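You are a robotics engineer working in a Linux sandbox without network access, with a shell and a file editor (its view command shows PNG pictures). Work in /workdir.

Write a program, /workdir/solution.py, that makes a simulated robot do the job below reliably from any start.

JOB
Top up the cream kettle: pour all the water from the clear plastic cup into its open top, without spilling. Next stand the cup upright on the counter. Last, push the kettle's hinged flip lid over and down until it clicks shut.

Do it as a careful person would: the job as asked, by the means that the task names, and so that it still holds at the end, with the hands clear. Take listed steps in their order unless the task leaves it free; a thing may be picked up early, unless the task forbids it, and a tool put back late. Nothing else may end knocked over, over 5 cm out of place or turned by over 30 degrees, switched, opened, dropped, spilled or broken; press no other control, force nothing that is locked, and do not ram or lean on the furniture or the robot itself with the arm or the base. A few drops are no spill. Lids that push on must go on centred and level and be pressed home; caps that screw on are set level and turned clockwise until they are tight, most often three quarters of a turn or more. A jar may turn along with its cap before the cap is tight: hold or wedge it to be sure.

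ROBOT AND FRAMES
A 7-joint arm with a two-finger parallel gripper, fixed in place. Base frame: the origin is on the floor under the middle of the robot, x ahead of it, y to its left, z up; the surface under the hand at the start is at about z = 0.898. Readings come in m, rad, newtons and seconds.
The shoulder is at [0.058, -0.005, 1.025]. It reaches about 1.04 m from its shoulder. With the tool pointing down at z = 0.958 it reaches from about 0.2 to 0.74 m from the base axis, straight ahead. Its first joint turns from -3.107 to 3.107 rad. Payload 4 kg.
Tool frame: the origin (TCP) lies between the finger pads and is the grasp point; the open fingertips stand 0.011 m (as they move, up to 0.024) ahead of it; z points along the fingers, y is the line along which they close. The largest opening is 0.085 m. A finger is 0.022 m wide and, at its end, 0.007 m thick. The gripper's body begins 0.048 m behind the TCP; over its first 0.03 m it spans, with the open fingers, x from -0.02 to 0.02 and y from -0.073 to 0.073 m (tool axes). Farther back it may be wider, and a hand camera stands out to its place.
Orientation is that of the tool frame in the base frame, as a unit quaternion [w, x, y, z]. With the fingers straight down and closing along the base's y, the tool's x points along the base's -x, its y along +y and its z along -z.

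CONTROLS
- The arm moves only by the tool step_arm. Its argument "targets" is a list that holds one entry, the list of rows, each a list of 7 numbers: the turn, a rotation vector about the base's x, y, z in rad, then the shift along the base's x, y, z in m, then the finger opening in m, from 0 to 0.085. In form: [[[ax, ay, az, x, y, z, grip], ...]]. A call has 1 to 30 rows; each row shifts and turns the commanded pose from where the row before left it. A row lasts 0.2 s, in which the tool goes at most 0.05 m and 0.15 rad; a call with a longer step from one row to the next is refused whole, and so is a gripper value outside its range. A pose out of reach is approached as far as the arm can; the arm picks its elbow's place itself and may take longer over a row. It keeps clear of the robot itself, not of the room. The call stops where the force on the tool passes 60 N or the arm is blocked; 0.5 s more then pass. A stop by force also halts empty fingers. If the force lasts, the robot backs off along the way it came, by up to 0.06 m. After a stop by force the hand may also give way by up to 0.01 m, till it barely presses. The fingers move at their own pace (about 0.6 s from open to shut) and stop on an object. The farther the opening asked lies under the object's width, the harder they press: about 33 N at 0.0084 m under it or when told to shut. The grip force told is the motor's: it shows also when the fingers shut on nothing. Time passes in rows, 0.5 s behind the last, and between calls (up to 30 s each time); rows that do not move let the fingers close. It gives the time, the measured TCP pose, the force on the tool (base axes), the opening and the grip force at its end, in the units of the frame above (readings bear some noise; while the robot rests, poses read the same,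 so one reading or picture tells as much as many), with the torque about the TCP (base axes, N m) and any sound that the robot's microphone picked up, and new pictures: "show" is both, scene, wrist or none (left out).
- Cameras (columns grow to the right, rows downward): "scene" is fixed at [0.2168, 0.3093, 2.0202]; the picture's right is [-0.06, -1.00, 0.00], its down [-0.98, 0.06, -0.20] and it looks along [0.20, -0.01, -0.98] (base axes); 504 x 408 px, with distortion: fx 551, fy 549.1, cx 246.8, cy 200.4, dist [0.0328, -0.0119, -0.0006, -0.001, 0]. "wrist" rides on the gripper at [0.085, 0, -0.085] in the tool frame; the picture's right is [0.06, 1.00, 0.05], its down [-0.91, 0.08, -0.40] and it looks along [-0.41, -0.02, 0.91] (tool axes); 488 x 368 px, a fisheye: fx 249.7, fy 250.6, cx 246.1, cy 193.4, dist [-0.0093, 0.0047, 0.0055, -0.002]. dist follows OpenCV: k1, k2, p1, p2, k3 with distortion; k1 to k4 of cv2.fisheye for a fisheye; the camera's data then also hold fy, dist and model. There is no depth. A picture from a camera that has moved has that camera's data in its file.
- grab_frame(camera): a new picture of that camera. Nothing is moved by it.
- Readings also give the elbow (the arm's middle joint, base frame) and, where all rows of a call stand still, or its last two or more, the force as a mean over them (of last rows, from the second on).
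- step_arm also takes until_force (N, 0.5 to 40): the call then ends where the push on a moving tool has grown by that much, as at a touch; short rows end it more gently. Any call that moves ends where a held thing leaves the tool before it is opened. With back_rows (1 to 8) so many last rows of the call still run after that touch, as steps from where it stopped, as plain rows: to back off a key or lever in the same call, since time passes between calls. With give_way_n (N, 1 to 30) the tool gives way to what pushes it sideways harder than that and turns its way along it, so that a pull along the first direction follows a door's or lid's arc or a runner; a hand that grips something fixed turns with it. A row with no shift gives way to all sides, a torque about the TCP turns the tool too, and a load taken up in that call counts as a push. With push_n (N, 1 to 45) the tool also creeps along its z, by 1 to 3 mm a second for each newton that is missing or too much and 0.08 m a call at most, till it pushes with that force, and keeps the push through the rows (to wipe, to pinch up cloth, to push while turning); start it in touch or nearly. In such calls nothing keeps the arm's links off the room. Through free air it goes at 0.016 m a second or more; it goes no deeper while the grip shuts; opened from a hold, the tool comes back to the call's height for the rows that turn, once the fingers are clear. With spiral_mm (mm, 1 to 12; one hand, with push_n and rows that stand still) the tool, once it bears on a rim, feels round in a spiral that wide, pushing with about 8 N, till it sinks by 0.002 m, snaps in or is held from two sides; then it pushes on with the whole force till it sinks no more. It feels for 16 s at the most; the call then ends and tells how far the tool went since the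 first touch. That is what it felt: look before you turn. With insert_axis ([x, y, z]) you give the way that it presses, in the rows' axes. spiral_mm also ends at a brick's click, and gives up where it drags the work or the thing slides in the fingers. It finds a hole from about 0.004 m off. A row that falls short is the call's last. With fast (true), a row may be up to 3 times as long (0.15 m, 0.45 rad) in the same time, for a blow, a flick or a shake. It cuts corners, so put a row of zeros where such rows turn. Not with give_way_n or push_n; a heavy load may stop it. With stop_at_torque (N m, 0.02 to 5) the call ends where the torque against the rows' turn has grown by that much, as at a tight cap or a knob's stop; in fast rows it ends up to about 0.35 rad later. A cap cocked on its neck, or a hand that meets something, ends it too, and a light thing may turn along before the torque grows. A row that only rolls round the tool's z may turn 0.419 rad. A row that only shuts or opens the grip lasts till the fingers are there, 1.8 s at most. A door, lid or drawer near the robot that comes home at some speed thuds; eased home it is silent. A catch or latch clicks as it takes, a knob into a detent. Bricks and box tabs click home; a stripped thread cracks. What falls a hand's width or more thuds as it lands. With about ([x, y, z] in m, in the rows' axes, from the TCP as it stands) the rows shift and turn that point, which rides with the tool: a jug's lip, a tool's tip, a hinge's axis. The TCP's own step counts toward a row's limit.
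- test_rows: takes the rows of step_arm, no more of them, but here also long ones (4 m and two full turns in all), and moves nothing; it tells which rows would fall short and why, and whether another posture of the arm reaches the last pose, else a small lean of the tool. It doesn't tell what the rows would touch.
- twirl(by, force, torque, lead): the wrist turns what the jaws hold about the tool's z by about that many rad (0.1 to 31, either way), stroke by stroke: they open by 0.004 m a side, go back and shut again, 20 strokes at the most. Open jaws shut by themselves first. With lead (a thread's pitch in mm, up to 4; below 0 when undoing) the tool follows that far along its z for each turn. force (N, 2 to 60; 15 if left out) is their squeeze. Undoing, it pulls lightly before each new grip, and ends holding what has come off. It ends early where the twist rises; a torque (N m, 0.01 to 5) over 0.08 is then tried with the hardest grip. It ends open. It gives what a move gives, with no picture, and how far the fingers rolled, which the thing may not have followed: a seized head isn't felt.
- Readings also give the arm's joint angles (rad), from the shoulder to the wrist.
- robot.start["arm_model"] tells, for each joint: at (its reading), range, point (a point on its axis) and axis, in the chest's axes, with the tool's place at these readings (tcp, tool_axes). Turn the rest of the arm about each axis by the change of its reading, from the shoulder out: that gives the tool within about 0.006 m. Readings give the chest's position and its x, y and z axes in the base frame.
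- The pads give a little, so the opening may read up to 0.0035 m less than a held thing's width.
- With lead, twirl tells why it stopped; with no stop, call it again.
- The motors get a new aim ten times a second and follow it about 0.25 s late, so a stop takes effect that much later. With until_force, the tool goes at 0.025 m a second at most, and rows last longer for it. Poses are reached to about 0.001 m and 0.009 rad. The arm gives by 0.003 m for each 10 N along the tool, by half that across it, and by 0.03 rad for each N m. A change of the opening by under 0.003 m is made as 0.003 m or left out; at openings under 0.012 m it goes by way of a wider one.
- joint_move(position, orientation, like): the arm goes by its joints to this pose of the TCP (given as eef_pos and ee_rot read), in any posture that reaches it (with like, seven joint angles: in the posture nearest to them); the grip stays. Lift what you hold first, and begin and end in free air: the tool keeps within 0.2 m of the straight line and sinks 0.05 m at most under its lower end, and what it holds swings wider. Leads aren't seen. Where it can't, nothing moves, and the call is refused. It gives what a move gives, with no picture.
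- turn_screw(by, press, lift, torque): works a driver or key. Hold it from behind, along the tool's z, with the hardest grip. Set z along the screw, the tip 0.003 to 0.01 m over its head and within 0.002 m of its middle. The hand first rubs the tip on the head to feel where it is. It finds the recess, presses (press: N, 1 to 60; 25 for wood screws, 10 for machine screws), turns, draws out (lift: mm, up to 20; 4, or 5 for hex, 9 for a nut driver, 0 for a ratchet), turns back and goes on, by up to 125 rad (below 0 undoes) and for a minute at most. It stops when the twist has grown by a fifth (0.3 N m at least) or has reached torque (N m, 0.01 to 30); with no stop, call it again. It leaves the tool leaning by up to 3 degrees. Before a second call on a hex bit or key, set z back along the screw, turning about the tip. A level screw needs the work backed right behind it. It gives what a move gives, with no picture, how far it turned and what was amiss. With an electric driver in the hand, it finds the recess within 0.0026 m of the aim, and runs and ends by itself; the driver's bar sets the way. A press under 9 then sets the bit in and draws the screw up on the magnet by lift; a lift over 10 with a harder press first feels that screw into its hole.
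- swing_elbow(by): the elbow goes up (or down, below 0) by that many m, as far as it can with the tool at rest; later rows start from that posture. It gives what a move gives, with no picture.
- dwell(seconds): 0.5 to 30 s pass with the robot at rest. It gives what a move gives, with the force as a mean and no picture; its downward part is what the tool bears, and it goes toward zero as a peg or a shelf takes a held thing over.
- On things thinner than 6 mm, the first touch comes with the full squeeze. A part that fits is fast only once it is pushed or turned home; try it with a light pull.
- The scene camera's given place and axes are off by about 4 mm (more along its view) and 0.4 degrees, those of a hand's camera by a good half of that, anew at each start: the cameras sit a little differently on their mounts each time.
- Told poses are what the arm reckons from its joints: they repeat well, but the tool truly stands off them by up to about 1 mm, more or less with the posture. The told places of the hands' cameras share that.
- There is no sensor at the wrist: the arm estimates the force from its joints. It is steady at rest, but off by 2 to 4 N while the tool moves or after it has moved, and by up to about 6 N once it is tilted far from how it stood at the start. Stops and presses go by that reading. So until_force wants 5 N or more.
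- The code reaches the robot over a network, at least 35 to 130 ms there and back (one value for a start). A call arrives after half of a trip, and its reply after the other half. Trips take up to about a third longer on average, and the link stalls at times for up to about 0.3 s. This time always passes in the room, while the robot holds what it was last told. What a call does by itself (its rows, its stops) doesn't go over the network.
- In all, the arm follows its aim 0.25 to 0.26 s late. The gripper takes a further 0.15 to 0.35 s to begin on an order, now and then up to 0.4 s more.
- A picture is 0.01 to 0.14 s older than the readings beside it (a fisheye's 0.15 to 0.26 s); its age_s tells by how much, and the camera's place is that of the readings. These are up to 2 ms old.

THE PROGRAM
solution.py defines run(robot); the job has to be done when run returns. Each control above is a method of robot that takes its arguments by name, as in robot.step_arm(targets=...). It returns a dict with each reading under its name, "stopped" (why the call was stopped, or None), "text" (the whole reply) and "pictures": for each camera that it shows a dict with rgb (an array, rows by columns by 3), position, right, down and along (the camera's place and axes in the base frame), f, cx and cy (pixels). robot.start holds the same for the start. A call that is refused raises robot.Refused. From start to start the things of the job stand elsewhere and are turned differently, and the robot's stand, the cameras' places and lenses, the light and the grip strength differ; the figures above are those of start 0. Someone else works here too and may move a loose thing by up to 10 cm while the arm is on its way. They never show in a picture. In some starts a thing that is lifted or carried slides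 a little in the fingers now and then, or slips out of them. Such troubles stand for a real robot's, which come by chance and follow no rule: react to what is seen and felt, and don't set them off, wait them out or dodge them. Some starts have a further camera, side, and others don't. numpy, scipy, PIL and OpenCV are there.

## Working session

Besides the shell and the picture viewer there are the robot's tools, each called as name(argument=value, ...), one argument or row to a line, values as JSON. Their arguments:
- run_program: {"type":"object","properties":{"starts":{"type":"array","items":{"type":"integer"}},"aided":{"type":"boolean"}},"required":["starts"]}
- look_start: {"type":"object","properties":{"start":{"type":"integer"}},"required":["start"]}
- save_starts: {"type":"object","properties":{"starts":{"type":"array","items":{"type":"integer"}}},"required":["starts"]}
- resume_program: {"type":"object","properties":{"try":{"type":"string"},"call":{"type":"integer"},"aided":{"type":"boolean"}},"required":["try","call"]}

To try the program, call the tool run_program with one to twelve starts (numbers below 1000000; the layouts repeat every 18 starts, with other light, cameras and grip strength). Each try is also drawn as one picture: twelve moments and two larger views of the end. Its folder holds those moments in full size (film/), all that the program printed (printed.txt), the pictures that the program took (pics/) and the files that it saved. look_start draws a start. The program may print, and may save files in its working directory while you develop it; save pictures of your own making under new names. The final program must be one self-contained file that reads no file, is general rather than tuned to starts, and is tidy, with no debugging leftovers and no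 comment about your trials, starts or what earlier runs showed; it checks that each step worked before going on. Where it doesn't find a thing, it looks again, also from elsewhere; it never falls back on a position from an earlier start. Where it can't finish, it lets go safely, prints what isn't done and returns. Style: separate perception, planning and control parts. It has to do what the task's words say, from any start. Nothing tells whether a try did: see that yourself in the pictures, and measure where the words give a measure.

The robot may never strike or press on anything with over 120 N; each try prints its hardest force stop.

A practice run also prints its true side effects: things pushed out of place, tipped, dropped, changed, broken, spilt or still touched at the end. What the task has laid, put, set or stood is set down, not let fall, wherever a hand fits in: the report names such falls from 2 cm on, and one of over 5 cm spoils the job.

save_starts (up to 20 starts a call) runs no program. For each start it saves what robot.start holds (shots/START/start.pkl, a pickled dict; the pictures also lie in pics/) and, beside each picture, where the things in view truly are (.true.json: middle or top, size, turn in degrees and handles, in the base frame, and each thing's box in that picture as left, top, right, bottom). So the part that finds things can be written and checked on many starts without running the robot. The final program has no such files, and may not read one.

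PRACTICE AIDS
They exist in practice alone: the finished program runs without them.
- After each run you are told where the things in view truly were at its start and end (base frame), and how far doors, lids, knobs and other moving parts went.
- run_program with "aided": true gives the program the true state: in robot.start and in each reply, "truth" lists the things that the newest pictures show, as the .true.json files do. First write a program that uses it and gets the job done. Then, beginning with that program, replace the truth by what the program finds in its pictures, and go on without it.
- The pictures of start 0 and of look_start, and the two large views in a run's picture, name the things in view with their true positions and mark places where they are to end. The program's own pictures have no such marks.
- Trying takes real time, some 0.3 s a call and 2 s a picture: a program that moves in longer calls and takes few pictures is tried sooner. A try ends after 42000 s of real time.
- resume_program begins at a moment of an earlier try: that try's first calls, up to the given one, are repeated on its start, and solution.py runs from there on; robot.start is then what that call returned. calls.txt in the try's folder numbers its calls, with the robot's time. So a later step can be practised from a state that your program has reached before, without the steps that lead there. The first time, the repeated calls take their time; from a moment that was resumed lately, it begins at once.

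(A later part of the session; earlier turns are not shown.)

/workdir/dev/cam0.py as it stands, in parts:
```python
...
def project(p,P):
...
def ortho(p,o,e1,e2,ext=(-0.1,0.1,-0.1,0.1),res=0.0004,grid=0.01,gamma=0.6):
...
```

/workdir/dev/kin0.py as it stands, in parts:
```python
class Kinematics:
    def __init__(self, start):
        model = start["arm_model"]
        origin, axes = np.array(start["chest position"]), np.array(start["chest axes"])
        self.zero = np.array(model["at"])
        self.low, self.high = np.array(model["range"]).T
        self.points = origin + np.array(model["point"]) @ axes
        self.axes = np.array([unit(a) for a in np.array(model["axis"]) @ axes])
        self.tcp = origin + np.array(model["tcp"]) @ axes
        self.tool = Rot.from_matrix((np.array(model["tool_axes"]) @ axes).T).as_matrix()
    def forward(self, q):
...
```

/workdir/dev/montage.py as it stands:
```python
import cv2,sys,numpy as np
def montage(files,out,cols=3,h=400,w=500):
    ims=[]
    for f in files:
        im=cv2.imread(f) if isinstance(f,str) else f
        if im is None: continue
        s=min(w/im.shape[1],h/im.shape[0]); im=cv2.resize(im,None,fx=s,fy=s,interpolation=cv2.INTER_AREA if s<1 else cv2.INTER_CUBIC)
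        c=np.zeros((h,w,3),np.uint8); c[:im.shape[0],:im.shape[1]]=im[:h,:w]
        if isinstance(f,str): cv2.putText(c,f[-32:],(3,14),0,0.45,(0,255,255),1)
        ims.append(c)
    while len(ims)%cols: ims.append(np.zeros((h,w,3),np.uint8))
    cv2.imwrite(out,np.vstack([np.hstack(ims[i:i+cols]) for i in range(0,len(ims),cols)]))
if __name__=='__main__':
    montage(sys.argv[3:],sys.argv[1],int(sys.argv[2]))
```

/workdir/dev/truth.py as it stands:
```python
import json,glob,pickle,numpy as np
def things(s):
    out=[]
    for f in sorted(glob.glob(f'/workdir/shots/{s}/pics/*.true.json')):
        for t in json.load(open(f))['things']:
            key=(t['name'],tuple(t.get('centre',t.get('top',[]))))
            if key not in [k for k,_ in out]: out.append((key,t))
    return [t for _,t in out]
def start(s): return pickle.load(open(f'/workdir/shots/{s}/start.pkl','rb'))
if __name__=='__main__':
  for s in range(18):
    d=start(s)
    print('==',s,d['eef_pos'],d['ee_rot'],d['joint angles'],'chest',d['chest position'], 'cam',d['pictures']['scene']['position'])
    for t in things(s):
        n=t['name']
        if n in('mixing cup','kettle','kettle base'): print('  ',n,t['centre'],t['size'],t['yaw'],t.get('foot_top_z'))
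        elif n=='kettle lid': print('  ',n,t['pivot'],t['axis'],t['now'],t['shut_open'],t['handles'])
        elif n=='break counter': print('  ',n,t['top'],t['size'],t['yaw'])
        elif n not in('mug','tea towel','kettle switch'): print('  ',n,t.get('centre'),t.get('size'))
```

View /workdir/dev/z.png

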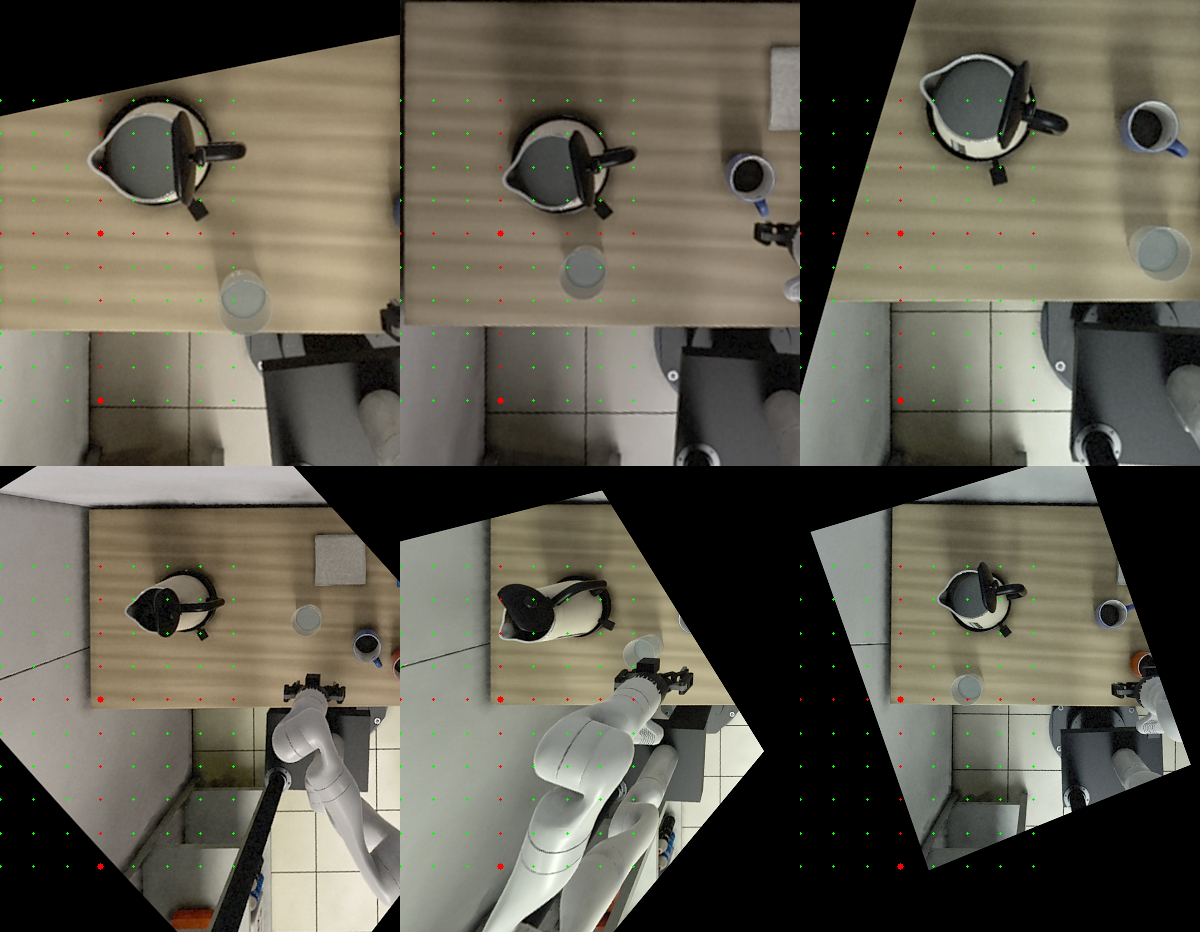

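```bash
mkdir -p /workdir/src && cd /workdir/src && cat > a_geometry.py <<'E'
"""Pour the clear cup's water into the kettle, stand the cup on the counter, shut the kettle's lid.

Perception fits the outlines of the things to the pictures. Planning searches hand poses and arm
postures with a model of the robot. Control carries the plans out and checks every step.
Lengths are in m, angles in rad, forces in N; a pose is a 4 x 4 matrix in the base frame.
"""
import itertools
from dataclasses import dataclass, field

import cv2
import numpy as np
from scipy import ndimage, optimize
from scipy.spatial.transform import Rotation

# ======================================================================================
# Shapes and geometry
# ======================================================================================

UP = np.array([0.0, 0.0, 1.0])
DEG = np.pi / 180

CUP_RIM, CUP_FOOT, CUP_HEIGHT = 0.0407, 0.032, 0.100      # radii and height
MUG_RIM, MUG_REACH, MUG_HEIGHT = 0.037, 0.078, 0.095      # MUG_REACH takes in the handle
KETTLE_RIM, KETTLE_SPOUT, KETTLE_HEIGHT = 0.0575, 0.080, 0.212
LID_HINGE = np.array([0.0585, 0.0, 0.003])                # from the rim's middle, x to the handle
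LID_RADIUS, LID_OPEN = 0.059, 82 * DEG
JAWS_OPEN = 0.085


def unit(v):
    return v / np.maximum(np.linalg.norm(v, axis=-1, keepdims=True), 1e-12)


def heading(angle):
    """Level unit vector(s) at this angle from the x axis."""
    return np.stack([np.cos(angle), np.sin(angle), np.zeros_like(angle)], -1)


def bearing(v):
    return np.arctan2(v[..., 1], v[..., 0])


def level_length(v):
    return np.hypot(v[..., 0], v[..., 1])


def full_circle(count):
    return np.arange(count) * 2 * np.pi / count


def rotation(vector):
    return Rotation.from_rotvec(vector).as_matrix()


def make_pose(axes, position):
    pose = np.eye(4)
    pose[:3, :3], pose[:3, 3] = axes, position
    return pose


def shifted(pose, by):
    pose = pose.copy()
    pose[..., :3, 3] += by
    return pose


def from_frame(pose, points):
    """Points given in the frame(s) of pose, in the frame that pose is given in."""
    origin = pose[..., None, :3, 3] if np.ndim(points) > 1 else pose[..., :3, 3]
    return points @ np.swapaxes(pose[..., :3, :3], -1, -2) + origin


def into_frame(pose, points):
    return (points - pose[:3, 3]) @ pose[:3, :3]


def pose_step(start, end):
    """The turn (a rotation vector) and the shift that lead from one pose to another."""
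    turn = end[..., :3, :3] @ np.swapaxes(start[..., :3, :3], -1, -2)
    return Rotation.from_matrix(turn).as_rotvec(), end[..., :3, 3] - start[..., :3, 3]


def between(start, end, count):
    """Evenly spaced poses after start, up to and with end."""
    turn, shift = pose_step(start, end)
    parts = np.arange(1, count + 1)[:, None] / count
    poses = shifted(np.tile(start, (count, 1, 1)), parts * shift)
    poses[:, :3, :3] = rotation(parts * turn) @ start[:3, :3]
    return list(poses)


def tool_axes(azimuth, dip):
    """The fingers point to azimuth, by dip under the level; they close level, the camera on top."""
    z = heading(azimuth) * np.cos(dip) - UP * np.sin(dip)
    x = heading(azimuth) * np.sin(dip) + UP * np.cos(dip)
    return np.column_stack([x, np.cross(z, x), z])


@dataclass
class Kettle:
    rim: np.ndarray          # the middle of its open top
    yaw: float               # the bearing of its handle and hinge
    lid: float = LID_OPEN

    def frame(self):
        return make_pose(rotation(self.yaw * UP), self.rim)

    def lid_frame(self, angle):
        """At the hinge; the lid lies along -x, and z leaves its outer face."""
        return self.frame() @ make_pose(rotation([0.0, angle, 0.0]), LID_HINGE)


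@dataclass
class Scene:
    """What is known of the workplace. The cup and the mugs are given by the middles of their rims."""
    counter: float
    kettle: Kettle = None
    cup: np.ndarray = None
    mugs: list = field(default_factory=list)


class Setback(Exception):
    """A step did not work out."""

E
cat > c_planning.py <<'E'

# ======================================================================================
# Planning
# ======================================================================================

# The hand as balls (x, y, z, radius) in the tool frame.
HAND_BODY = [(0, 0, -0.10, 0.043), (0, 0, -0.14, 0.048), (0, 0, -0.18, 0.048), (0, 0, -0.22, 0.05),
             (0, 0, -0.26, 0.055), (0, 0, -0.31, 0.06), (-0.048, 0, -0.125, 0.024),
             (0.09, 0, -0.097, 0.025), (0.06, 0.03, -0.155, 0.026), (0.06, -0.03, -0.155, 0.026)]
OPEN_FINGER = [(0.047, 0.0, 0.014), (0.052, -0.025, 0.016), (0.057, -0.045, 0.02), (0.052, -0.07, 0.022)]
SHUT_FINGER = [(0.002, 0.012, 0.013), (0.008, -0.012, 0.016), (0.02, -0.035, 0.022), (0.035, -0.06, 0.024)]
OPEN_HAND, SHUT_HAND = (np.array(HAND_BODY + [(0, side * y, z, r) for y, z, r in finger for side in (1, -1)])
                        for finger in (OPEN_FINGER, SHUT_FINGER))
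FINGERTIPS = np.array([(x, y, 0.024) for x in (-0.011, 0.011) for y in (-0.007, 0.007)])
WRIST = np.array([0.0, 0.0, -0.31])
WRIST_REACH = (0.27, 0.70)
# The robot's column, camera mast and mast head as (end, end, radius).
ROBOT_FRAME = [((0.06, 0.0, 0.7), (0.06, 0.0, 1.03), 0.055), ((-0.05, 0.165, 0.7), (-0.05, 0.165, 1.5), 0.035),
               ((-0.01, 0.08, 1.5), (-0.01, 0.25, 1.5), 0.07)]

GRASP_DEPTH = 0.045                       # of the grasp point under the cup's rim
GRASP_DIPS = np.array([12, 20, 30, 40]) * DEG
STANDOFF = 0.075
POUR_TILTS = np.array([0, 15, 30, 40, 50, 60, 70, 80, 90, 100, 110]) * DEG
POUR_GAP = 0.013                          # kept between the kettle and the hand or cup
LID_SPOT = np.array([-0.100, 0.0, 0.004])  # where the fingertips push, in the lid's frame


class ArmModel:
    """The arm's kinematics, for many postures (rows of joint angles) at once."""

    def __init__(self, start):
        model = start["arm_model"]
        chest = make_pose(np.array(start["chest axes"]).T, start["chest position"])
        self.zero = np.array(model["at"])
        self.low, self.high = np.array(model["range"]).T
        self.points = from_frame(chest, np.array(model["point"]))
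        self.axes = unit(np.array(model["axis"]) @ chest[:3, :3].T)
        axes = Rotation.from_matrix(chest[:3, :3] @ np.array(model["tool_axes"]).T).as_matrix()
        self.tool = make_pose(axes, from_frame(chest, np.array(model["tcp"])))
        self.shoulder = self.points[1]

    def forward(self, q):
        """The tool's poses, and a point on each joint's axis with that axis."""
        frame = np.tile(np.eye(4), (len(q), 1, 1))
        points, axes = [], []
        for point, axis, angle in zip(self.points, self.axes, (q - self.zero).T):
            points.append(from_frame(frame, point))
            axes.append(frame[:, :3, :3] @ axis)
            frame[:, :3, :3] = frame[:, :3, :3] @ rotation(angle[:, None] * axis)
            frame[:, :3, 3] = points[-1] - frame[:, :3, :3] @ point
        return frame @ self.tool, np.stack(points, 1), np.stack(axes, 1)

    def solve(self, q, goals, rounds):
        """The postures nearest to q that reach the goals, and by how much they miss them."""
        lever = 0.3
        for remaining in range(rounds, -1, -1):
            tool, points, axes = self.forward(q)
            turn, shift = pose_step(tool, goals)
            error = np.hstack([shift, lever * turn])
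            if remaining:
                rates = np.concatenate([np.cross(axes, tool[:, None, :3, 3] - points), lever * axes], 2)
                damped = rates.transpose(0, 2, 1) @ rates + 1e-4 * np.eye(6)
                step = (rates @ np.linalg.solve(damped, error[..., None]))[..., 0]
                step /= np.maximum(1, np.abs(step).max(1, keepdims=True) / 0.5)
                q = np.clip(q + step, self.low, self.high)
        return q, np.linalg.norm(error, axis=1)

    def postures(self, goals):
        """Various elbow-up postures for the goals, and the index of each one's goal."""
        seeds = np.array([(swing, 0.5, swing, 1.7, roll, bend, -roll) for swing in (-1.1, -0.5, 0.0, 0.6)
                          for roll in (-1.6, 0.0, 1.6) for bend in (-1.0, 1.0)])
        index = np.repeat(np.arange(len(goals)), len(seeds))
        q = np.tile(seeds, (len(goals), 1))
        q[:, 0] += bearing(from_frame(goals, WRIST) - self.shoulder)[index]
        q, miss = self.solve(q, goals[index], 20)
        good = np.flatnonzero((miss < 0.001) & (self.slack(q) > 0.05))
        _, distinct = np.unique(np.column_stack([index, np.round(q / 0.5)])[good], axis=0, return_index=True)
        return q[good[distinct]], index[good[distinct]]

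    def slack(self, q):
        """How far the joints are from their ends. The elbow's bend is well predicted, so it needs less."""
        return (np.minimum(q - self.low, self.high - q) * [1, 1, 1, 3, 1, 1.5, 1]).min(-1)

    def stretch(self, poses):
        return np.linalg.norm(from_frame(poses, WRIST) - self.shoulder, axis=-1)

    def spans(self, poses):
        stretch = self.stretch(poses)
        return (stretch > WRIST_REACH[0]) & (stretch < WRIST_REACH[1])


def cylinder_gap(radial, axial, radius, low, high):
    """Signed distance from a cylinder."""
    out, past = radial - radius, np.maximum(axial - high, low - axial)
    return np.minimum(np.maximum(out, past), 0) + np.hypot(np.maximum(out, 0), np.maximum(past, 0))


def segment_gap(points, start, end):
    start, span = np.array(start), np.subtract(end, start)
    part = np.clip((points - start) @ span / (span @ span), 0, 1)
    return np.linalg.norm(points - start - part[..., None] * span, axis=-1)


def kettle_gap(kettle, points, with_lid=True):
    """Distance from the kettle's body, spout, handle, base with its switch, and lid with its knob."""
    x, y, z = np.moveaxis(into_frame(kettle.frame(), points), -1, 0)
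    gaps = [cylinder_gap(np.hypot(x, y), z, 0.062 - 0.1 * np.minimum(z, 0), -1, 0),
            cylinder_gap(np.hypot(x + 0.06, y), z, 0.024, -0.1, 0),
            cylinder_gap(np.hypot(x - np.clip(x, 0.05, 0.125), y), z, 0.014, -0.17, 0),
            cylinder_gap(np.hypot(x, y), z, 0.125, -1, 0.045 - KETTLE_HEIGHT)]
    if with_lid:
        x, y, z = np.moveaxis(into_frame(kettle.lid_frame(kettle.lid), points), -1, 0)
        gaps += [cylinder_gap(np.hypot(x + LID_RADIUS, y), z, LID_RADIUS + 0.001, -0.01, 0.012),
                 cylinder_gap(np.hypot(x + 0.075, y), z, 0.012, 0, 0.026)]
    return np.min(gaps, 0)


def held_cup_balls(hold):
    """Points on the wall of the cup, whose pose in the tool frame is hold."""
    rings = [heading(full_circle(16)) * (CUP_RIM + part * (CUP_FOOT - CUP_RIM)) - UP * part * CUP_HEIGHT
             for part in (0, 0.33, 0.67, 1)]
    points = from_frame(hold, np.vstack(rings))
    return np.column_stack([points, np.full(len(points), 0.001)])


def grasp_pose(cup, azimuth, dip):
    return make_pose(tool_axes(azimuth, dip), cup - GRASP_DEPTH * UP)


def backed_off(pose, by):
    """The pose drawn back, level, against the way that the fingers point."""
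    return shifted(pose, -by * heading(bearing(pose[:3, 2])))


def upright_pose(hold, azimuth, rim):
    """The tool's pose, pointing to azimuth, that holds the cup upright with its rim's middle at rim."""
    axis = hold[:3, 2]
    ahead = unit(UP - axis[2] * axis)
    axes = rotation(azimuth * UP) @ np.array([ahead, np.cross(axis, ahead), axis])
    return make_pose(axes, rim - axes @ hold[:3, 3])


def carry_path(start, end):
    """Straight up from start, then across, so as to come to end fingers first."""
    gate = backed_off(end, 0.12)
    top = shifted(start, UP * max(gate[2, 3] - start[2, 3], 0))
    return between(start, top, 5) + between(top, gate, 8) + between(gate, end, 3)


def lid_push_pose(kettle, axes, angle, aside):
    """The pose in which the shut fingertips just touch the lid's outer face, the lid at angle."""
    lid = kettle.lid_frame(angle)
    tips = FINGERTIPS @ axes.T
    height = tips @ lid[:3, 2]
    weight = np.exp((height.min() - height) / 0.003)
    touch = weight @ tips / weight.sum()
    touch += lid[:3, 2] * (height.min() - touch @ lid[:3, 2])
    return make_pose(axes, from_frame(lid, LID_SPOT + [0, aside, 0]) - touch)


class Planner:
    """Chooses poses, postures and paths that are in reach and clear of the scene."""

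    def __init__(self, model, scene):
        self.model, self.scene = model, scene

    def gap(self, points, with_cup=True, with_lid=True):
        """Distance of points from the things, the counter, the robot's frame and the workspace's bounds."""
        scene, shoulder = self.scene, self.model.shoulder
        gaps = [points[..., 2] - scene.counter]
        gaps += [segment_gap(points, start, end) - radius for start, end, radius in ROBOT_FRAME]
        gaps += [cylinder_gap(level_length(points - mug), points[..., 2], MUG_REACH, 0, mug[2]) for mug in scene.mugs]
        # Walls aren't modelled: the arm stays round the robot and on its ways to the things.
        inside = [0.46 - level_length(points - shoulder),
                  0.16 - segment_gap(points[..., :2], shoulder[:2], self.model.tool[:2, 3])]
        if scene.kettle is not None:
            gaps.append(kettle_gap(scene.kettle, points, with_lid))
            inside.append(0.28 - segment_gap(points[..., :2], shoulder[:2], scene.kettle.rim[:2]))
            inside.append(0.36 - level_length(points - (shoulder + 2 * scene.kettle.rim) / 3))
        if scene.cup is not None:
            inside.append(0.16 - segment_gap(points[..., :2], shoulder[:2], scene.cup[:2]))
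            if with_cup:
                gaps.append(cylinder_gap(level_length(points - scene.cup), points[..., 2], CUP_RIM, 0, scene.cup[2]))
        return np.minimum(np.min(gaps, 0), np.max(inside, 0))

    def hand_gap(self, poses, balls, **which):
        return (self.gap(from_frame(poses, balls[:, :3]), **which) - balls[:, 3]).min(-1)

    def arm_gap(self, q):
        _, joints, _ = self.model.forward(q)
        shoulder, elbow, wrist = joints[:, 1], joints[:, 3], joints[:, 5]
        points = [shoulder + part * (elbow - shoulder) for part in (0.5, 0.67, 0.83, 1)]
        points += [elbow + part * (wrist - elbow) for part in (0.2, 0.4, 0.6, 0.8)]
        return self.gap(np.array(points)).min(0) - 0.055

    def follow_cost(self, q, paths):
        """How awkward each path is for the arm from the posture beside it; infinite where it fails."""
        cost = np.full(len(q), np.inf)
        alive, travel = np.arange(len(q)), np.zeros(len(q))
        slack, gap = np.ones(len(q)), np.ones(len(q))
        for step in range(paths.shape[1]):
            if not len(alive):
                break
            moved, miss = self.model.solve(q, paths[alive, step], 3)
            travel[alive] += np.abs(moved - q).max(1) ** 2
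            slack[alive] = np.minimum(slack[alive], self.model.slack(moved))
            gap[alive] = np.minimum(gap[alive], self.arm_gap(moved))
            good = (miss < 0.004) & (slack[alive] > 0.05) & (gap[alive] > 0.01)
            q, alive = moved[good], alive[good]
        cost[alive] = (0.3 * travel + 5 * np.maximum(0.5 - slack, 0) + 25 * np.maximum(0.07 - gap, 0))[alive]
        return cost

    def best(self, paths, costs, now, what):
        """The index of the best path, and the posture to begin it in."""
        if len(paths):
            paths = np.array(paths)
            q, index = self.model.postures(paths[:, 0])
            cost = np.array(costs)[index] + self.follow_cost(q, paths[index]) + 0.1 * np.abs(q - now).max(1)
            if np.isfinite(cost).any():
                return index[np.argmin(cost)], q[np.argmin(cost)]
        raise Setback(f"there is no clear way to {what}")

    def joint_route(self, start, goal, balls):
        """Postures, in short steps, that lead from start to goal clear of the scene."""
        random = np.random.default_rng(0)
        middle = (start + goal) / 2
        vias = np.vstack([middle, middle + random.normal(size=(300, 7)) * random.uniform(0.1, 0.8, (300, 1))])
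        vias = np.clip(vias, self.model.low + 0.1, self.model.high - 0.1)[:, None]
        parts = np.linspace(0, 1, 21)[:, None]
        routes = np.concatenate([start + parts * (vias - start), vias + parts[1:] * (goal - vias)], 1)
        q = routes.reshape(-1, 7)
        poses = self.model.forward(q)[0]
        gaps = np.minimum(self.hand_gap(poses, balls), self.arm_gap(q)).reshape(len(routes), -1)
        tcp = poses[:, :3, 3].reshape(len(routes), -1, 3)
        cost = (np.linalg.norm(np.diff(routes, axis=1), axis=2).sum(1)
                + 3 * np.linalg.norm(np.diff(tcp, axis=1), axis=2).sum(1)
                + 300 * np.maximum(0.05 - gaps, 0).mean(1))
        cost[gaps.min(1) < min(0.02, gaps[0, 0] - 0.003, gaps[0, -1] - 0.003)] = np.inf
        if not np.isfinite(cost).any():
            raise Setback("the arm's way is blocked")
        via = vias[np.argmin(cost), 0]
        corners = [start, goal] if np.argmin(cost) == 0 else [start, via, goal]
        return [q for a, b in zip(corners, corners[1:])
                for q in np.linspace(a, b, 2 + int(np.abs(b - a).max() / 0.9))[1:]]

    def view(self, target, mount, distance, now, balls, azimuth=None, slope=75 * DEG):
        """A pose and posture from which the hand's camera, at mount in the tool frame, looks at target."""
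        wanted = bearing(target - self.model.shoulder) if azimuth is None else azimuth
        tilt = np.arctan2(-mount[0, 2], mount[2, 2])
        paths, costs = [], []
        for turn, lean, far in itertools.product(np.arange(-90, 91, 22.5) * DEG, np.array([-25, -12, 0, 12]) * DEG,
                                                 (0.85, 1, 1.25)):
            axes = tool_axes(wanted + turn, slope + lean - tilt)
            pose = make_pose(axes, target - axes @ from_frame(mount, UP * distance * far))
            if self.model.spans(pose) and self.hand_gap(pose, balls) > 0.035:
                paths.append([pose])
                costs.append(abs(turn) + 2 * abs(lean) + 2 * abs(far - 1))
        index, q = self.best(paths, costs, now, "a place to look from")
        return paths[index][0], q

    def pours(self, hold, count):
        """The best few ways to tip the held cup, its lip low over the opening: (cost, pose at each tilt)."""
        kettle = self.scene.kettle
        balls = np.vstack([OPEN_HAND, held_cup_balls(hold)])
        paths, costs, kinds = [], [], []
        for azimuth, swing in itertools.product(full_circle(36), np.array([-110, -90, -70, -50, 50, 70, 90, 110]) * DEG):
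            towards = heading(azimuth + swing)
            upright = upright_pose(hold, azimuth, -CUP_RIM * towards)
            tipped = np.array([make_pose(turn, np.zeros(3))
                               for turn in rotation(POUR_TILTS[:, None] * np.cross(UP, towards))]) @ upright
            for aim in ([-0.008, 0, 0], [-0.016, 0, 0], [-0.012, 0.01, 0], [-0.012, -0.01, 0]):
                path = shifted(tipped, from_frame(kettle.frame(), np.array(aim)) - 0.012 * towards)
                if self.model.spans(shifted(path, 0.05 * UP)).all():
                    paths.append(path)
                    costs.append(30 * np.linalg.norm(aim))
                    kinds.append((round(azimuth / (20 * DEG)), swing))
        if not paths:
            return []
        paths = np.array(paths)
        heights = np.full(paths.shape[:2], 0.03)
        tight = np.ones(heights.shape, bool)
        while tight.any():
            points = from_frame(shifted(paths[tight], heights[tight][:, None] * UP), balls[:, :3])
            lack = POUR_GAP - (kettle_gap(kettle, points) - balls[:, 3]).min(1)
            heights[tight] += np.where(lack > 0, np.maximum(lack, 0.003), 0)
            heights = np.maximum.accumulate(heights[:, ::-1], 1)[:, ::-1]
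            tight[tight] = lack > 0
        paths = shifted(paths, heights[..., None] * UP)
        costs = (np.array(costs) + 50 * heights[:, POUR_TILTS > 45 * DEG].mean(1)
                 + 25 * np.maximum(self.model.stretch(paths).max(1) - 0.66, 0))
        good = self.model.spans(paths).all(1) & (self.hand_gap(paths, balls, with_cup=False).min(1) > 0.01)
        chosen = {}
        for index in np.argsort(costs):
            if good[index] and len(chosen) < count:
                chosen.setdefault(kinds[index], (costs[index], list(paths[index])))
        return list(chosen.values())

    def grasp(self, now):
        """Azimuth and dip of a side grasp that suits the pour too, with the pose and posture before it."""
        cup = self.scene.cup
        grasps, paths, costs = [], [], []
        for dip in GRASP_DIPS:
            pours = self.pours(np.linalg.inv(grasp_pose(np.zeros(3), 0.0, dip)), 3)
            for azimuth in full_circle(36):
                grasp = grasp_pose(cup, azimuth, dip)
                before = backed_off(grasp, STANDOFF)
                way_in = np.array([shifted(before, 0.06 * UP), before, grasp])
                gap = self.hand_gap(way_in, OPEN_HAND, with_cup=False).min()
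                if gap < 0.005 or not self.model.spans(way_in).all():
                    continue
                for cost, pour in pours:
                    carry = carry_path(grasp, pour[0])
                    if self.hand_gap(np.array(carry), OPEN_HAND, with_cup=False).min() > 0.005:
                        grasps.append((azimuth, dip))
                        paths.append(list(way_in) + carry + pour)
                        costs.append(cost + 100 * max(0.02 - gap, 0) + dip + 2 * self.model.stretch(before))
        index, q = self.best(paths, costs, now, "take the cup")
        return (*grasps[index], paths[index][0], q)

    def deliveries(self, hold, pose, now):
        """Ways from the present pose to an empty cup, best first, as (carry path, pour path)."""
        balls = np.vstack([OPEN_HAND, held_cup_balls(hold)])
        ways = [(cost, carry_path(pose, pour[0]), pour) for cost, pour in self.pours(hold, 20)]
        ways = [way for way in ways if self.hand_gap(np.array(way[1][4:]), balls, with_cup=False).min() > 0.01]
        if not ways:
            return []
        paths = np.array([carry + pour for _, carry, pour in ways])
        costs = [way[0] for way in ways] + self.follow_cost(np.tile(now, (len(ways), 1)), paths)
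        return [ways[index][1:] for index in np.argsort(costs) if np.isfinite(costs[index])]

    def lid_push(self, now):
        """The fingertips' path from behind the open lid to just short of shut, and the posture to begin in."""
        kettle = self.scene.kettle
        angles = np.linspace(kettle.lid + 22 * DEG, 5 * DEG, 20)
        paths, costs = [], []
        for turn, dip in itertools.product(np.arange(-60, 61, 10) * DEG, np.array([45, 50, 55, 60]) * DEG):
            if abs(turn) < 25 * DEG:
                continue
            axes = tool_axes(kettle.yaw + np.pi + turn, dip)
            path = np.array([lid_push_pose(kettle, axes, angle, 0.016 * np.sign(turn)) for angle in angles])
            if self.model.spans(path).all() and self.hand_gap(path, SHUT_HAND, with_lid=False).min() > 0:
                paths.append(path)
                costs.append(abs(abs(turn) - 40 * DEG) + 3 * abs(dip - 55 * DEG))
        index, q = self.best(paths, costs, now, "push the lid")
        return list(paths[index]), q

E
cat > d_arm.py <<'E'

# ======================================================================================
# Control
# ======================================================================================

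class Arm:
    """Moves the robot through poses and keeps its latest readings."""

    def __init__(self, robot):
        self.robot = robot
        self.opening = JAWS_OPEN
        self.read(robot.start)

    def read(self, reply):
        w, x, y, z = reply["ee_rot"]
        self.reply = reply
        self.pose = make_pose(Rotation.from_quat([x, y, z, w]).as_matrix(), reply["eef_pos"])
        self.joints = np.array(reply["joint angles"])
        self.force = np.array(reply["wrist_force"])
        self.width, self.squeeze = reply["grip_width"], reply["gripper_force"]

    def rows(self, path, speed, spin):
        """Rows that lead through the path at these speeds (m/s and rad/s) at most."""
        rows = []
        for start, end in zip([self.pose, *path], path):
            turn, shift = pose_step(start, end)
            count = int(max(np.linalg.norm(shift) / speed, np.linalg.norm(turn) / spin) / 0.2) + 1
            rows += [[*(turn / count).tolist(), *(shift / count).tolist(), self.opening]] * count
        return rows

    def send(self, rows, **options):
        """Runs rows; gives the reason if they were stopped."""
        for first in range(0, len(rows), 30):
            self.read(self.robot.step_arm(targets=[rows[first:first + 30]], **options))
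            if self.reply["stopped"] or "out of reach" in self.reply["text"]:
                return self.reply["stopped"] or "a pose was out of reach"
        return None

    def follow(self, path, speed=0.15, spin=0.6, **options):
        stop = self.send(self.rows(path, speed, spin), **options)
        if stop:
            raise Setback(f"the arm stopped: {stop}")

    def can_follow(self, path):
        reply = self.robot.test_rows(targets=[self.rows(path, np.inf, np.inf)])
        return "row" not in str(reply.get("would fall short", ""))

    def grip(self, opening):
        self.opening = float(np.clip(opening, 0, JAWS_OPEN))
        self.send([[0.0] * 6 + [self.opening]] * 2)

    def take_posture(self, pose, joints):
        x, y, z, w = Rotation.from_matrix(pose[:3, :3]).as_quat().tolist()
        self.read(self.robot.joint_move(position=pose[:3, 3].tolist(), orientation=[w, x, y, z], like=joints.tolist()))
        if self.reply["stopped"]:
            raise Setback(f"the arm stopped: {self.reply['stopped']}")

    def rest(self, seconds):
        self.read(self.robot.dwell(seconds=seconds))

E
cd ../dev && cat > aid.py <<'E'

import pickle
def truth_scene(T, scene=None):
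    scene=scene or Scene(0.9)
    mugs=[]
    for t in T:
        n=t['name']
        if n=='kettle':
            p=np.array(t['centre'])-0.0285*heading(t['yaw']*DEG); p[2]=t['foot_top_z'][1]; scene.kettle=Kettle(p,t['yaw']*DEG); scene.counter=p[2]-KETTLE_HEIGHT
        if n=='mixing cup':
            p=np.array(t['centre'])-0.001*heading(t['yaw']*DEG); p[2]=t['foot_top_z'][1]; scene.cup=p
        if n=='mug':
            p=np.array(t['centre'])-0.019*heading(t['yaw']*DEG); p[2]=t['foot_top_z'][1]; mugs.append(p)
    scene.mugs=mugs
    return scene
class Spy:
    def __init__(s,r,quiet=False): s.r=r; s.start=r.start; s.Refused=r.Refused; s.log=[('start',r.start)]; s.tag=''; s.n=0; s.quiet=quiet
    def __getattr__(s,n):
        def call(**k):
            d=getattr(s.r,n)(**k); s.n+=1
            std=('stopped','text','time_s','eef_pos','ee_rot','wrist_force','torque','grip_width','gripper_force','joint angles','elbow','chest position','chest axes','truth','pictures',"joints allow a turn about the tool's z of")
            if n!='grab_frame' and not s.quiet: print(' ',s.n,s.tag,n[:5],d.get('time_s'),d.get('eef_pos'),'f',d.get('wrist_force'),'g',d.get('grip_width'),d.get('gripper_force'),'q',np.round(d.get('joint angles',[]),2).tolist(),d['stopped'] or '',{a:b for a,b in d.items() if a not in std} or '')
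            if d.get('pictures'): s.log.append((s.tag,d))
            return d
        return call
    def save(s): pickle.dump(s.log,open('log.pkl','wb'))
E
cat > t.py <<'E'
import time
from truth import *
for f in ['../src/a_geometry.py','../src/c_planning.py','aid.py']: exec(open(f).read())
np.set_printoptions(precision=2,suppress=True,linewidth=200)
for s in range(18):
    d=start(s); sc=truth_scene(things(s)); m=ArmModel(d); P=Planner(m,sc); q0=np.array(d['joint angles'])
    t=time.time()
    try:
        az,dip,pose,q=P.grasp(q0); t1=time.time()-t
        g=grasp_pose(sc.cup,az,dip); hold=np.linalg.inv(grasp_pose(np.zeros(3),0.,dip)); qg=m.solve(q[None],g[None],10)[0][0]
        W=P.deliveries(hold,g,qg); c,p=W[0]
        lip=from_frame(p[6]@hold,heading(full_circle(60))*CUP_RIM); lip=into_frame(sc.kettle.frame(),lip[np.argmin(lip[:,2])])
        lp,ql=P.lid_push(q)
        print(s,'%.1fs'%t1,'az %.0f dip %.0f'%(az/DEG,dip/DEG),q,len(W),'pour az %.0f'%(bearing(p[0][:3,2])/DEG),'lip',lip*100,'route',len(P.joint_route(q0,q,OPEN_HAND)),'lid',lp[0][:3,2],ql)
    except Setback as e: print(s,e)
E
python3 t.py
```

```text
0 the arm's way is blocked
1 the arm's way is blocked
2 the arm's way is blocked
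3 the arm's way is blocked
4 the arm's way is blocked
5 the arm's way is blocked
6 the arm's way is blocked
7 the arm's way is blockedTraceback (most recent call last):
  File "/workdir/dev/t.py", line 11, in <module>
    W=P.deliveries(hold,g,qg); c,p=W[0]
                                   ~^^^
IndexError: list index out of range
```

```bash
cd /workdir/dev && cat > t2.py <<'E'
from truth import *
for f in ['../src/a_geometry.py','../src/c_planning.py','aid.py']: exec(open(f).read())
np.set_printoptions(precision=3,suppress=True,linewidth=200)
for s in (0,1):
    d=start(s); sc=truth_scene(things(s)); m=ArmModel(d); P=Planner(m,sc); q0=np.array(d['joint angles'])
    az,dip,pose,q=P.grasp(q0); print(az/DEG,dip/DEG,q,q0)
    Q=np.linspace(q0,q,11); T=m.forward(Q)[0]; print(P.hand_gap(T,OPEN_HAND),P.arm_gap(Q)); print(T[:,:3,3].T)
E
python3 t2.py
```

```text
330.0 29.999999999999996 [ 1.073  0.591 -0.861  1.992 -2.23  -1.844  0.261] [-0.344  0.429 -0.93   1.213  0.34   1.658  2.632]
[ 0.084  0.025 -0.024 -0.012  0.031  0.046  0.039  0.032  0.04   0.012  0.018] [0.081 0.095 0.096 0.096 0.096 0.096 0.096 0.096 0.096 0.051 0.06 ]
[[0.487 0.487 0.459 0.428 0.412 0.408 0.402 0.381 0.343 0.296 0.252]
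 [0.094 0.269 0.422 0.534 0.603 0.634 0.625 0.574 0.481 0.36  0.241]
 [1.129 1.121 1.147 1.186 1.209 1.196 1.142 1.066 1.    0.977 1.014]]
80.0 40.0 [-0.917  1.141 -1.888  2.194  0.979  0.686  0.083] [ 1.843 -0.44   1.248  1.621  0.417  1.66   2.553]
[ 0.091  0.117  0.139  0.1    0.04   0.019 -0.024 -0.064 -0.059 -0.004  0.036] [ 0.096  0.085  0.029 -0.004  0.025  0.091  0.096  0.096  0.097  0.061  0.027]
[[0.373 0.377 0.39  0.409 0.425 0.426 0.408 0.381 0.362 0.367 0.389]
 [0.014 0.032 0.058 0.082 0.098 0.108 0.122 0.152 0.195 0.231 0.231]
 [1.129 1.152 1.145 1.107 1.042 0.963 0.89  0.846 0.848 0.904 1.008]]
```

```bash
cd /workdir/dev && cat > edit.py <<'E'
import re
def swap(path,start,end,new):
    s=open(path).read(); i=s.index(start); j=s.index(end,i+1) if end else len(s)
    open(path,'w').write(s[:i]+new+s[j:])
def rep(path,a,b):
    s=open(path).read(); assert s.count(a)==1,(s.count(a),a); open(path,'w').write(s.replace(a,b))
G,B,C,D,E=['/workdir/src/'+n+'.py' for n in('a_geometry','b_perception','c_planning','d_arm','e_job')]
E
python3 - <<'X'
from edit import *
swap(C,'    def joint_route','    def view','''    def joint_route(self, start, goal, balls):
        """Postures, in short steps, that lead from start to goal: the straight way, bent till it is clear."""
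        random = np.random.default_rng(0)
        route = np.linspace(start, goal, 4)
        blend = np.array([np.interp(np.linspace(0, 3, 43), range(4), corner) for corner in np.eye(4)]).T
        ends = route[[0, -1]]
        needed = min(0.03, self.posture_gap(ends, balls).min() - 0.003)
        for attempt in range(12):
            if attempt not in (1, 2) and self.posture_gap(blend @ route, balls).min() > needed:
                corners = route if attempt else ends
                return [q for a, b in zip(corners, corners[1:])
                        for q in np.linspace(a, b, 2 + int(np.abs(b - a).max() / 0.9))[1:]]
            routes = np.tile(route, (120, 1, 1))
            routes[1:, 1:3] += random.normal(size=(119, 2, 7)) * random.uniform(0.05, 0.5, (119, 1, 1))
            routes[:, 1:3] = np.clip(routes[:, 1:3], self.model.low + 0.08, self.model.high - 0.08)
            gaps = self.posture_gap((blend @ routes).reshape(-1, 7), balls).reshape(len(routes), -1)
            route = routes[np.argmin(np.linalg.norm(np.diff(routes, axis=1), axis=2).sum(1)
                                     + 200 * np.maximum(0.05 - gaps, 0).mean(1)
                                     + 100 * np.maximum(needed - gaps.min(1), 0))]
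        raise Setback("the arm's way is blocked")

''')
rep(C,'''    def follow_cost''','''    def posture_gap(self, q, balls):
        return np.minimum(self.hand_gap(self.model.forward(q)[0], balls), self.arm_gap(q))

    def follow_cost''')
rep(C,'''            cost = np.array(costs)[index] + self.follow_cost(q, paths[index]) + 0.1 * np.abs(q - now).max(1)
''','''            elbow_height = self.model.forward(q)[1][:, 3, 2]
            cost = (np.array(costs)[index] + self.follow_cost(q, paths[index])
                    + 0.15 * np.abs(q - now).max(1) - 2 * elbow_height)
''')
X
cat > t.py <<'E'
import time
from truth import *
for f in ['../src/a_geometry.py','../src/c_planning.py','aid.py']: exec(open(f).read())
np.set_printoptions(precision=2,suppress=True,linewidth=200)
mount=make_pose(np.array([[0,-0.914,-0.405],[1,0,0],[0,-0.405,0.914]]),[0.085,0,-0.085])
for s in range(18):
    d=start(s); sc=truth_scene(things(s)); m=ArmModel(d); P=Planner(m,sc); q0=np.array(d['joint angles'])
    try:
        _,qv=P.view(sc.kettle.rim,mount,0.28,np.array([0.5,0.2,0,1.2,0,1.2,0]),OPEN_HAND); r0=len(P.joint_route(q0,qv,OPEN_HAND))
        t=time.time()
        az,dip,pose,q=P.grasp(qv); t1=time.time()-t
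        print(s,'%.1fs'%t1,'az %.0f dip %.0f'%(az/DEG,dip/DEG),q,end=' ')
        g=grasp_pose(sc.cup,az,dip); hold=np.linalg.inv(grasp_pose(np.zeros(3),0.,dip)); qg=m.solve(q[None],g[None],10)[0][0]
        W=P.deliveries(hold,g,qg); c,p=W[0]
        lip=from_frame(p[6]@hold,heading(full_circle(60))*CUP_RIM); lip=into_frame(sc.kettle.frame(),lip[np.argmin(lip[:,2])])
        lp,ql=P.lid_push(q)
        print(len(W),'pour az %.0f'%(bearing(p[0][:3,2])/DEG),'lip',lip*100,'route',r0,len(P.joint_route(qv,q,OPEN_HAND)),'lid',ql)
    except (Setback,IndexError) as e: print(s,e)
E
python3 t.py
```

```text
0 2.3s az 330 dip 30 [ 1.07  0.59 -0.86  1.99 -2.23 -1.84  0.26] 5 pour az 20 lip [-1.64 -0.87 11.04] route 4 6 lid [ 0.06  0.25 -0.71  1.24  0.    1.11  0.29]
1 the arm's way is blocked
2 the arm's way is blocked
3 2.0s az 10 dip 20 [ 1.11  0.7  -0.88  2.1  -1.57 -1.77  0.51] 3 the arm's way is blocked
4 the arm's way is blocked
5 the arm's way is blocked
6 the arm's way is blocked
7 the arm's way is blocked
8 the arm's way is blocked
9 the arm's way is blocked
10 the arm's way is blocked
11 the arm's way is blocked
12 the arm's way is blocked
13 3.3s az 310 dip 30 [ 0.29  0.57 -0.91  2.1  -1.93 -1.7   0.45] 6 pour az -10 lip [-2.   -0.11  5.9 ] route 4 7 lid [-0.2   0.63 -0.35  0.64 -0.38  1.71  1.2 ]
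14 the arm's way is blocked
15 2.2s az 130 dip 20 [-0.05  1.   -1.24  2.02 -0.64  0.48  1.99] 2 pour az 50 lip [-1.67 -0.84 10.95] route 5 4 lid [ 0.63  0.37 -0.63  1.1   0.05  1.14  0.29]
16 the arm's way is blocked
17 the arm's way is blocked
```

```bash
cd /workdir/dev && cat > t2.py <<'E'
from cam0 import *; from base0 import *; from truth import *
ims=[]
for s in range(36):
    for c,p in start(s)['pictures'].items():
        if c=='wrist': continue
        uv=project(p,[-0.04,0.165,1.52]); 
        if (np.array([-0.04,0.165,1.52])-p['position'])@p['along']>0.2 and 0<uv[0]<p['rgb'].shape[1]+40 and -20<uv[1]<p['rgb'].shape[0]:
            print(s,c,p['position']); ims.append(ortho(p,[-0.05,0.,1.5],[0,-1,0],UP,(-0.35,0.1,-0.2,0.2),0.0015,0.05)[:266,:300])
from montage import montage
montage(ims[:8],'z.png',4,266,300)
E
python3 t2.py
```

```text
1 side [-0.5938  0.6488  2.2922]
10 side [ 0.7186 -0.0703  2.307 ]
17 side [ 0.6947 -0.3125  2.1766]
19 side [-0.7044  0.6226  2.1827]
23 side [0.3782 0.4516 2.2754]
25 scene [-0.269   0.3934  1.6584]
26 scene [-0.3043  0.5302  2.1225]
27 scene [-0.2132  0.4376  1.7516]
28 side [ 0.6664 -0.1672  2.2869]
33 scene [-0.5388 -0.0028  2.011 ]
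```

View /workdir/dev/z.png

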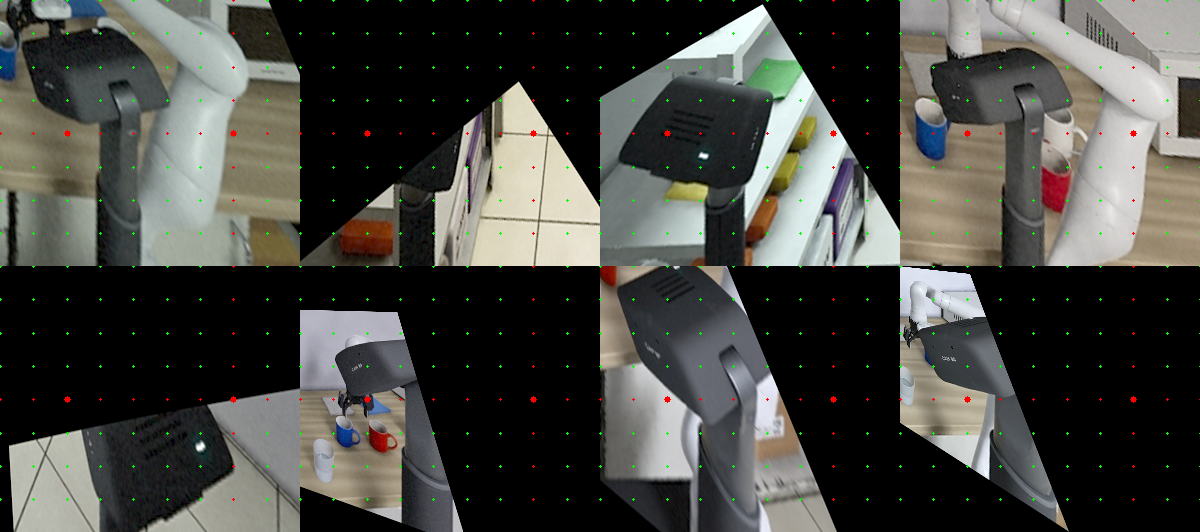

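```bash
cd /workdir/dev && python3 - <<'X'
from edit import *
rep(C,'((-0.01, 0.08, 1.5), (-0.01, 0.25, 1.5), 0.07)','((-0.02, 0.11, 1.56), (-0.02, 0.22, 1.56), 0.075)')
X
cat > t2.py <<'E'
from truth import *
for f in ['../src/a_geometry.py','../src/c_planning.py','aid.py']: exec(open(f).read())
np.set_printoptions(precision=1,suppress=True,linewidth=200)
for s in (0,12):
    d=start(s); sc=truth_scene(things(s)); m=ArmModel(d); P=Planner(m,sc)
    for dip in (5,12,20,30):
        hold=np.linalg.inv(grasp_pose(np.zeros(3),0.,dip*DEG))
        for c,p in P.pours(hold,3):
            L=from_frame(np.array(p)@hold,heading(full_circle(60))*CUP_RIM)[...,2].min(1)-sc.kettle.rim[2]
            print(s,dip,'%.2f az %.0f dir %.0f'%(c,bearing(p[0][:3,2])/DEG,bearing((p[5]@hold)[:3,2])/DEG),L*100,m.stretch(np.array(p))[::3]*100)
E
python3 t2.py
```

```text
0 5 3.00 az 0 dir -90 [11.4 10.9  9.6  8.1  7.3  6.7  6.   4.9  4.2  3.3  3. ] [58.4 58.4 57.3 55. ]
0 5 3.43 az 0 dir -50 [11.4 10.8  9.4  6.4  6.4  6.4  6.4  6.4  6.4  6.4  6.4] [56.5 58.5 58.8 57.1]
0 5 3.93 az 20 dir -90 [11.4 10.8  9.6  8.7  8.7  8.3  7.7  7.1  6.2  5.6  4.8] [49.2 49.7 52.3 55.3]
0 12 3.87 az 10 dir -100 [11.4 10.8  9.8  8.1  8.   7.8  7.7  7.   6.4  5.7  5. ] [55.3 52.9 54.2 56.7]
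0 12 4.01 az 0 dir -50 [11.4 10.8  9.4  7.6  7.6  7.6  7.6  7.6  7.6  7.6  7.4] [57.9 59.5 59.3 57.2]
0 12 4.29 az 0 dir -90 [11.4 10.8  9.6  8.   7.6  7.6  7.6  7.6  7.6  7.6  7.6] [59.7 57.3 55.2 52.9]
0 20 4.84 az 0 dir -50 [11.4 10.8  9.4  9.2  9.2  9.2  9.2  9.2  9.2  9.2  9.2] [59.8 61.2 60.5 57.8]
0 20 5.02 az 20 dir -30 [16.2 13.9 11.1  9.9  9.6  9.6  9.6  9.6  9.6  9.6  9.6] [52.9 56.2 59.8 61.7]
0 20 5.10 az 0 dir -110 [11.4 11.1  9.9  9.3  9.3  9.3  9.3  9.3  9.3  9.3  9.3] [61.8 56.7 56.  58. ]
0 30 5.76 az 20 dir -30 [15.7 13.8 12.  11.  11.  11.  11.  11.  11.  11.  11. ] [56.7 60.3 63.3 64.1]
0 30 5.90 az 0 dir -50 [11.4 11.3 11.3 11.3 11.3 11.3 11.3 11.3 11.3 11.3 11.3] [62.6 64.1 62.6 59.1]
0 30 6.30 az 30 dir -20 [17.8 15.5 14.2 13.1 12.  11.6 11.4 11.  11.  11.  11. ] [54.8 61.  65.  67.4]
12 5 4.26 az -10 dir -60 [16.  12.6  7.6  7.6  7.6  7.6  7.6  7.6  7.6  7.6  7.6] [55.9 57.5 59.3 59.4]
12 5 4.26 az -10 dir -80 [16.9 14.4  9.1  8.1  8.1  8.1  8.1  8.1  8.1  8.1  7.8] [56.8 55.7 54.8 51.8]
12 5 4.46 az 0 dir -70 [16.8 15.   8.   8.   8.   8.   8.   8.   8.   8.   8. ] [52.1 51.4 51.5 49.9]
12 12 4.48 az -20 dir -70 [15.  10.8  9.4  8.   8.   8.   8.   8.   8.   8.   8. ] [62.2 62.3 61.8 59.2]
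12 12 4.67 az 0 dir -70 [17.3 16.3 14.5 13.1  8.9  8.9  8.9  8.9  8.9  8.9  8.9] [54.2 54.7 51.7 49.5]
12 12 4.75 az -10 dir -60 [15.1 11.1  8.6  8.6  8.6  8.6  8.6  8.6  8.6  8.6  8.6] [56.9 58.5 59.8 59.2]
12 20 5.00 az -20 dir -70 [14.8 10.8  9.5  9.5  9.5  9.5  9.5  9.5  9.5  9.5  9.5] [63.8 63.4 62.2 58.8]
12 20 5.27 az -10 dir -60 [16.9 14.6 12.  10.9 10.1 10.1 10.1 10.1 10.1 10.1 10.1] [59.9 61.1 61.5 60.5]
12 20 5.44 az 0 dir -50 [16.6 14.6 12.6 11.   9.9  9.9  9.9  9.9  9.9  9.9  9.9] [55.5 58.7 61.  62. ]
12 30 5.71 az -10 dir -60 [16.9 14.6 12.6 11.7 11.2 10.9 10.9 10.9 10.9 10.9 10.9] [63.4 63.8 63.5 61.6]
12 30 5.92 az -20 dir -70 [14.6 11.3 11.1 11.1 11.1 11.2 11.2 11.2 11.2 11.2 11.2] [66.4 65.7 63.7 59.6]
12 30 5.94 az 0 dir -50 [16.7 14.5 12.9 11.7 10.9 10.9 10.9 10.9 10.9 10.9 10.9] [59.5 62.2 63.9 63.9]
```

```bash
cd /workdir/dev && cat > job_aided.py <<'E'
def run(robot):
    robot=Spy(robot)
    try: job(robot)
    finally: robot.save()
def job(robot):
    arm=Arm(robot); model=ArmModel(robot.start); scene=truth_scene(robot.start['truth']); P=Planner(model,scene)
    w=robot.start['pictures']['wrist']; mount=np.linalg.inv(arm.pose)@make_pose(np.column_stack([w['right'],w['down'],w['along']]),w['position'])
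    def travel(q,balls=OPEN_HAND):
        for s in P.joint_route(arm.joints,q,balls): arm.take_posture(model.forward(s[None])[0][0],s)
    def look(tag,cams=('wrist','scene')):
        robot.tag=tag
        for c in cams:
            if c in robot.start['pictures']: d=robot.grab_frame(camera=c); d['pose']=arm.pose
        return d['truth']
    def cupt(T): print('   cup',[(t['centre'],t['tilt'],t['size']) for t in T if t['name']=='mixing cup'],[t['now'] for t in T if t['name']=='kettle lid'])
    if arm.pose[2,3]<1.18: arm.follow([shifted(arm.pose,UP*(1.18-arm.pose[2,3]))])
    pose,q=P.view(scene.kettle.rim,mount,0.28,np.array([0.5,0.2,0,1.2,0,1.2,0]),OPEN_HAND); travel(q)
    truth_scene(look('kettle'),scene)
    az,dip,pose,q=P.grasp(arm.joints); print('grasp',az/DEG,dip/DEG,np.round(q,2)); travel(q)
    truth_scene(look('hover'),scene)
    g=grasp_pose(scene.cup,az,dip); arm.follow([backed_off(g,STANDOFF)]); T=look('before'); cupt(T); truth_scene(T,scene)
    g=grasp_pose(scene.cup,az,dip); arm.follow([backed_off(g,STANDOFF),g],speed=0.05); cupt(look('in'))
    for o in (0.076,0.073,0.070,0.067): arm.grip(o)
    cupt(look('grip'))
    hold=np.linalg.inv(g)@make_pose(np.eye(3),scene.cup)
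    for carry,pour in P.deliveries(hold,arm.pose,arm.joints):
        if arm.can_follow(carry+pour): break
    print('lip',np.round(from_frame(np.array(pour)@hold,heading(full_circle(60))*CUP_RIM)[...,2].min(1)-scene.kettle.rim[2],3))
    arm.follow(carry,speed=0.12,spin=0.5); cupt(look('carried'))
    arm.follow(pour[:4],spin=0.35); look('p40')
    for i in range(4,11):
        robot.tag='p%d'%(10*i+10); arm.follow(pour[i:i+1],spin=0.15,show='both'); arm.reply['pose']=arm.pose
    arm.rest(2); cupt(look('poured',('wrist','scene','side')))
    arm.follow(pour[::-1]+carry[::-1]+[shifted(g,0.01*UP)]); cupt(look('back'))
    print(arm.send(arm.rows([shifted(g,-0.006*UP)],0.01,1),until_force=5)); arm.grip(0.085)
    arm.follow([backed_off(arm.pose,STANDOFF),pose],speed=0.08); cupt(look('placed'))
    arm.grip(0); path,q=P.lid_push(arm.joints); travel(q,SHUT_HAND); cupt(look('lid0'))
    angles = np.linspace(104, 5, 20)
    for i in range(2,20,3):
        arm.follow(path[i:i+3],speed=0.05); print(angles[min(i+2,19)]); cupt(look('lid%d'%i))
    print(arm.send(arm.rows([shifted(arm.pose,-0.03*UP)],0.015,1),until_force=40)); print(arm.reply['text']); cupt(look('pressed'))
    arm.follow([shifted(arm.pose,0.08*UP)]); cupt(look('end'))
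E
cat ../src/{a_geometry,c_planning,d_arm}.py aid.py job_aided.py > ../solution.py
```

```text
(no output)
```

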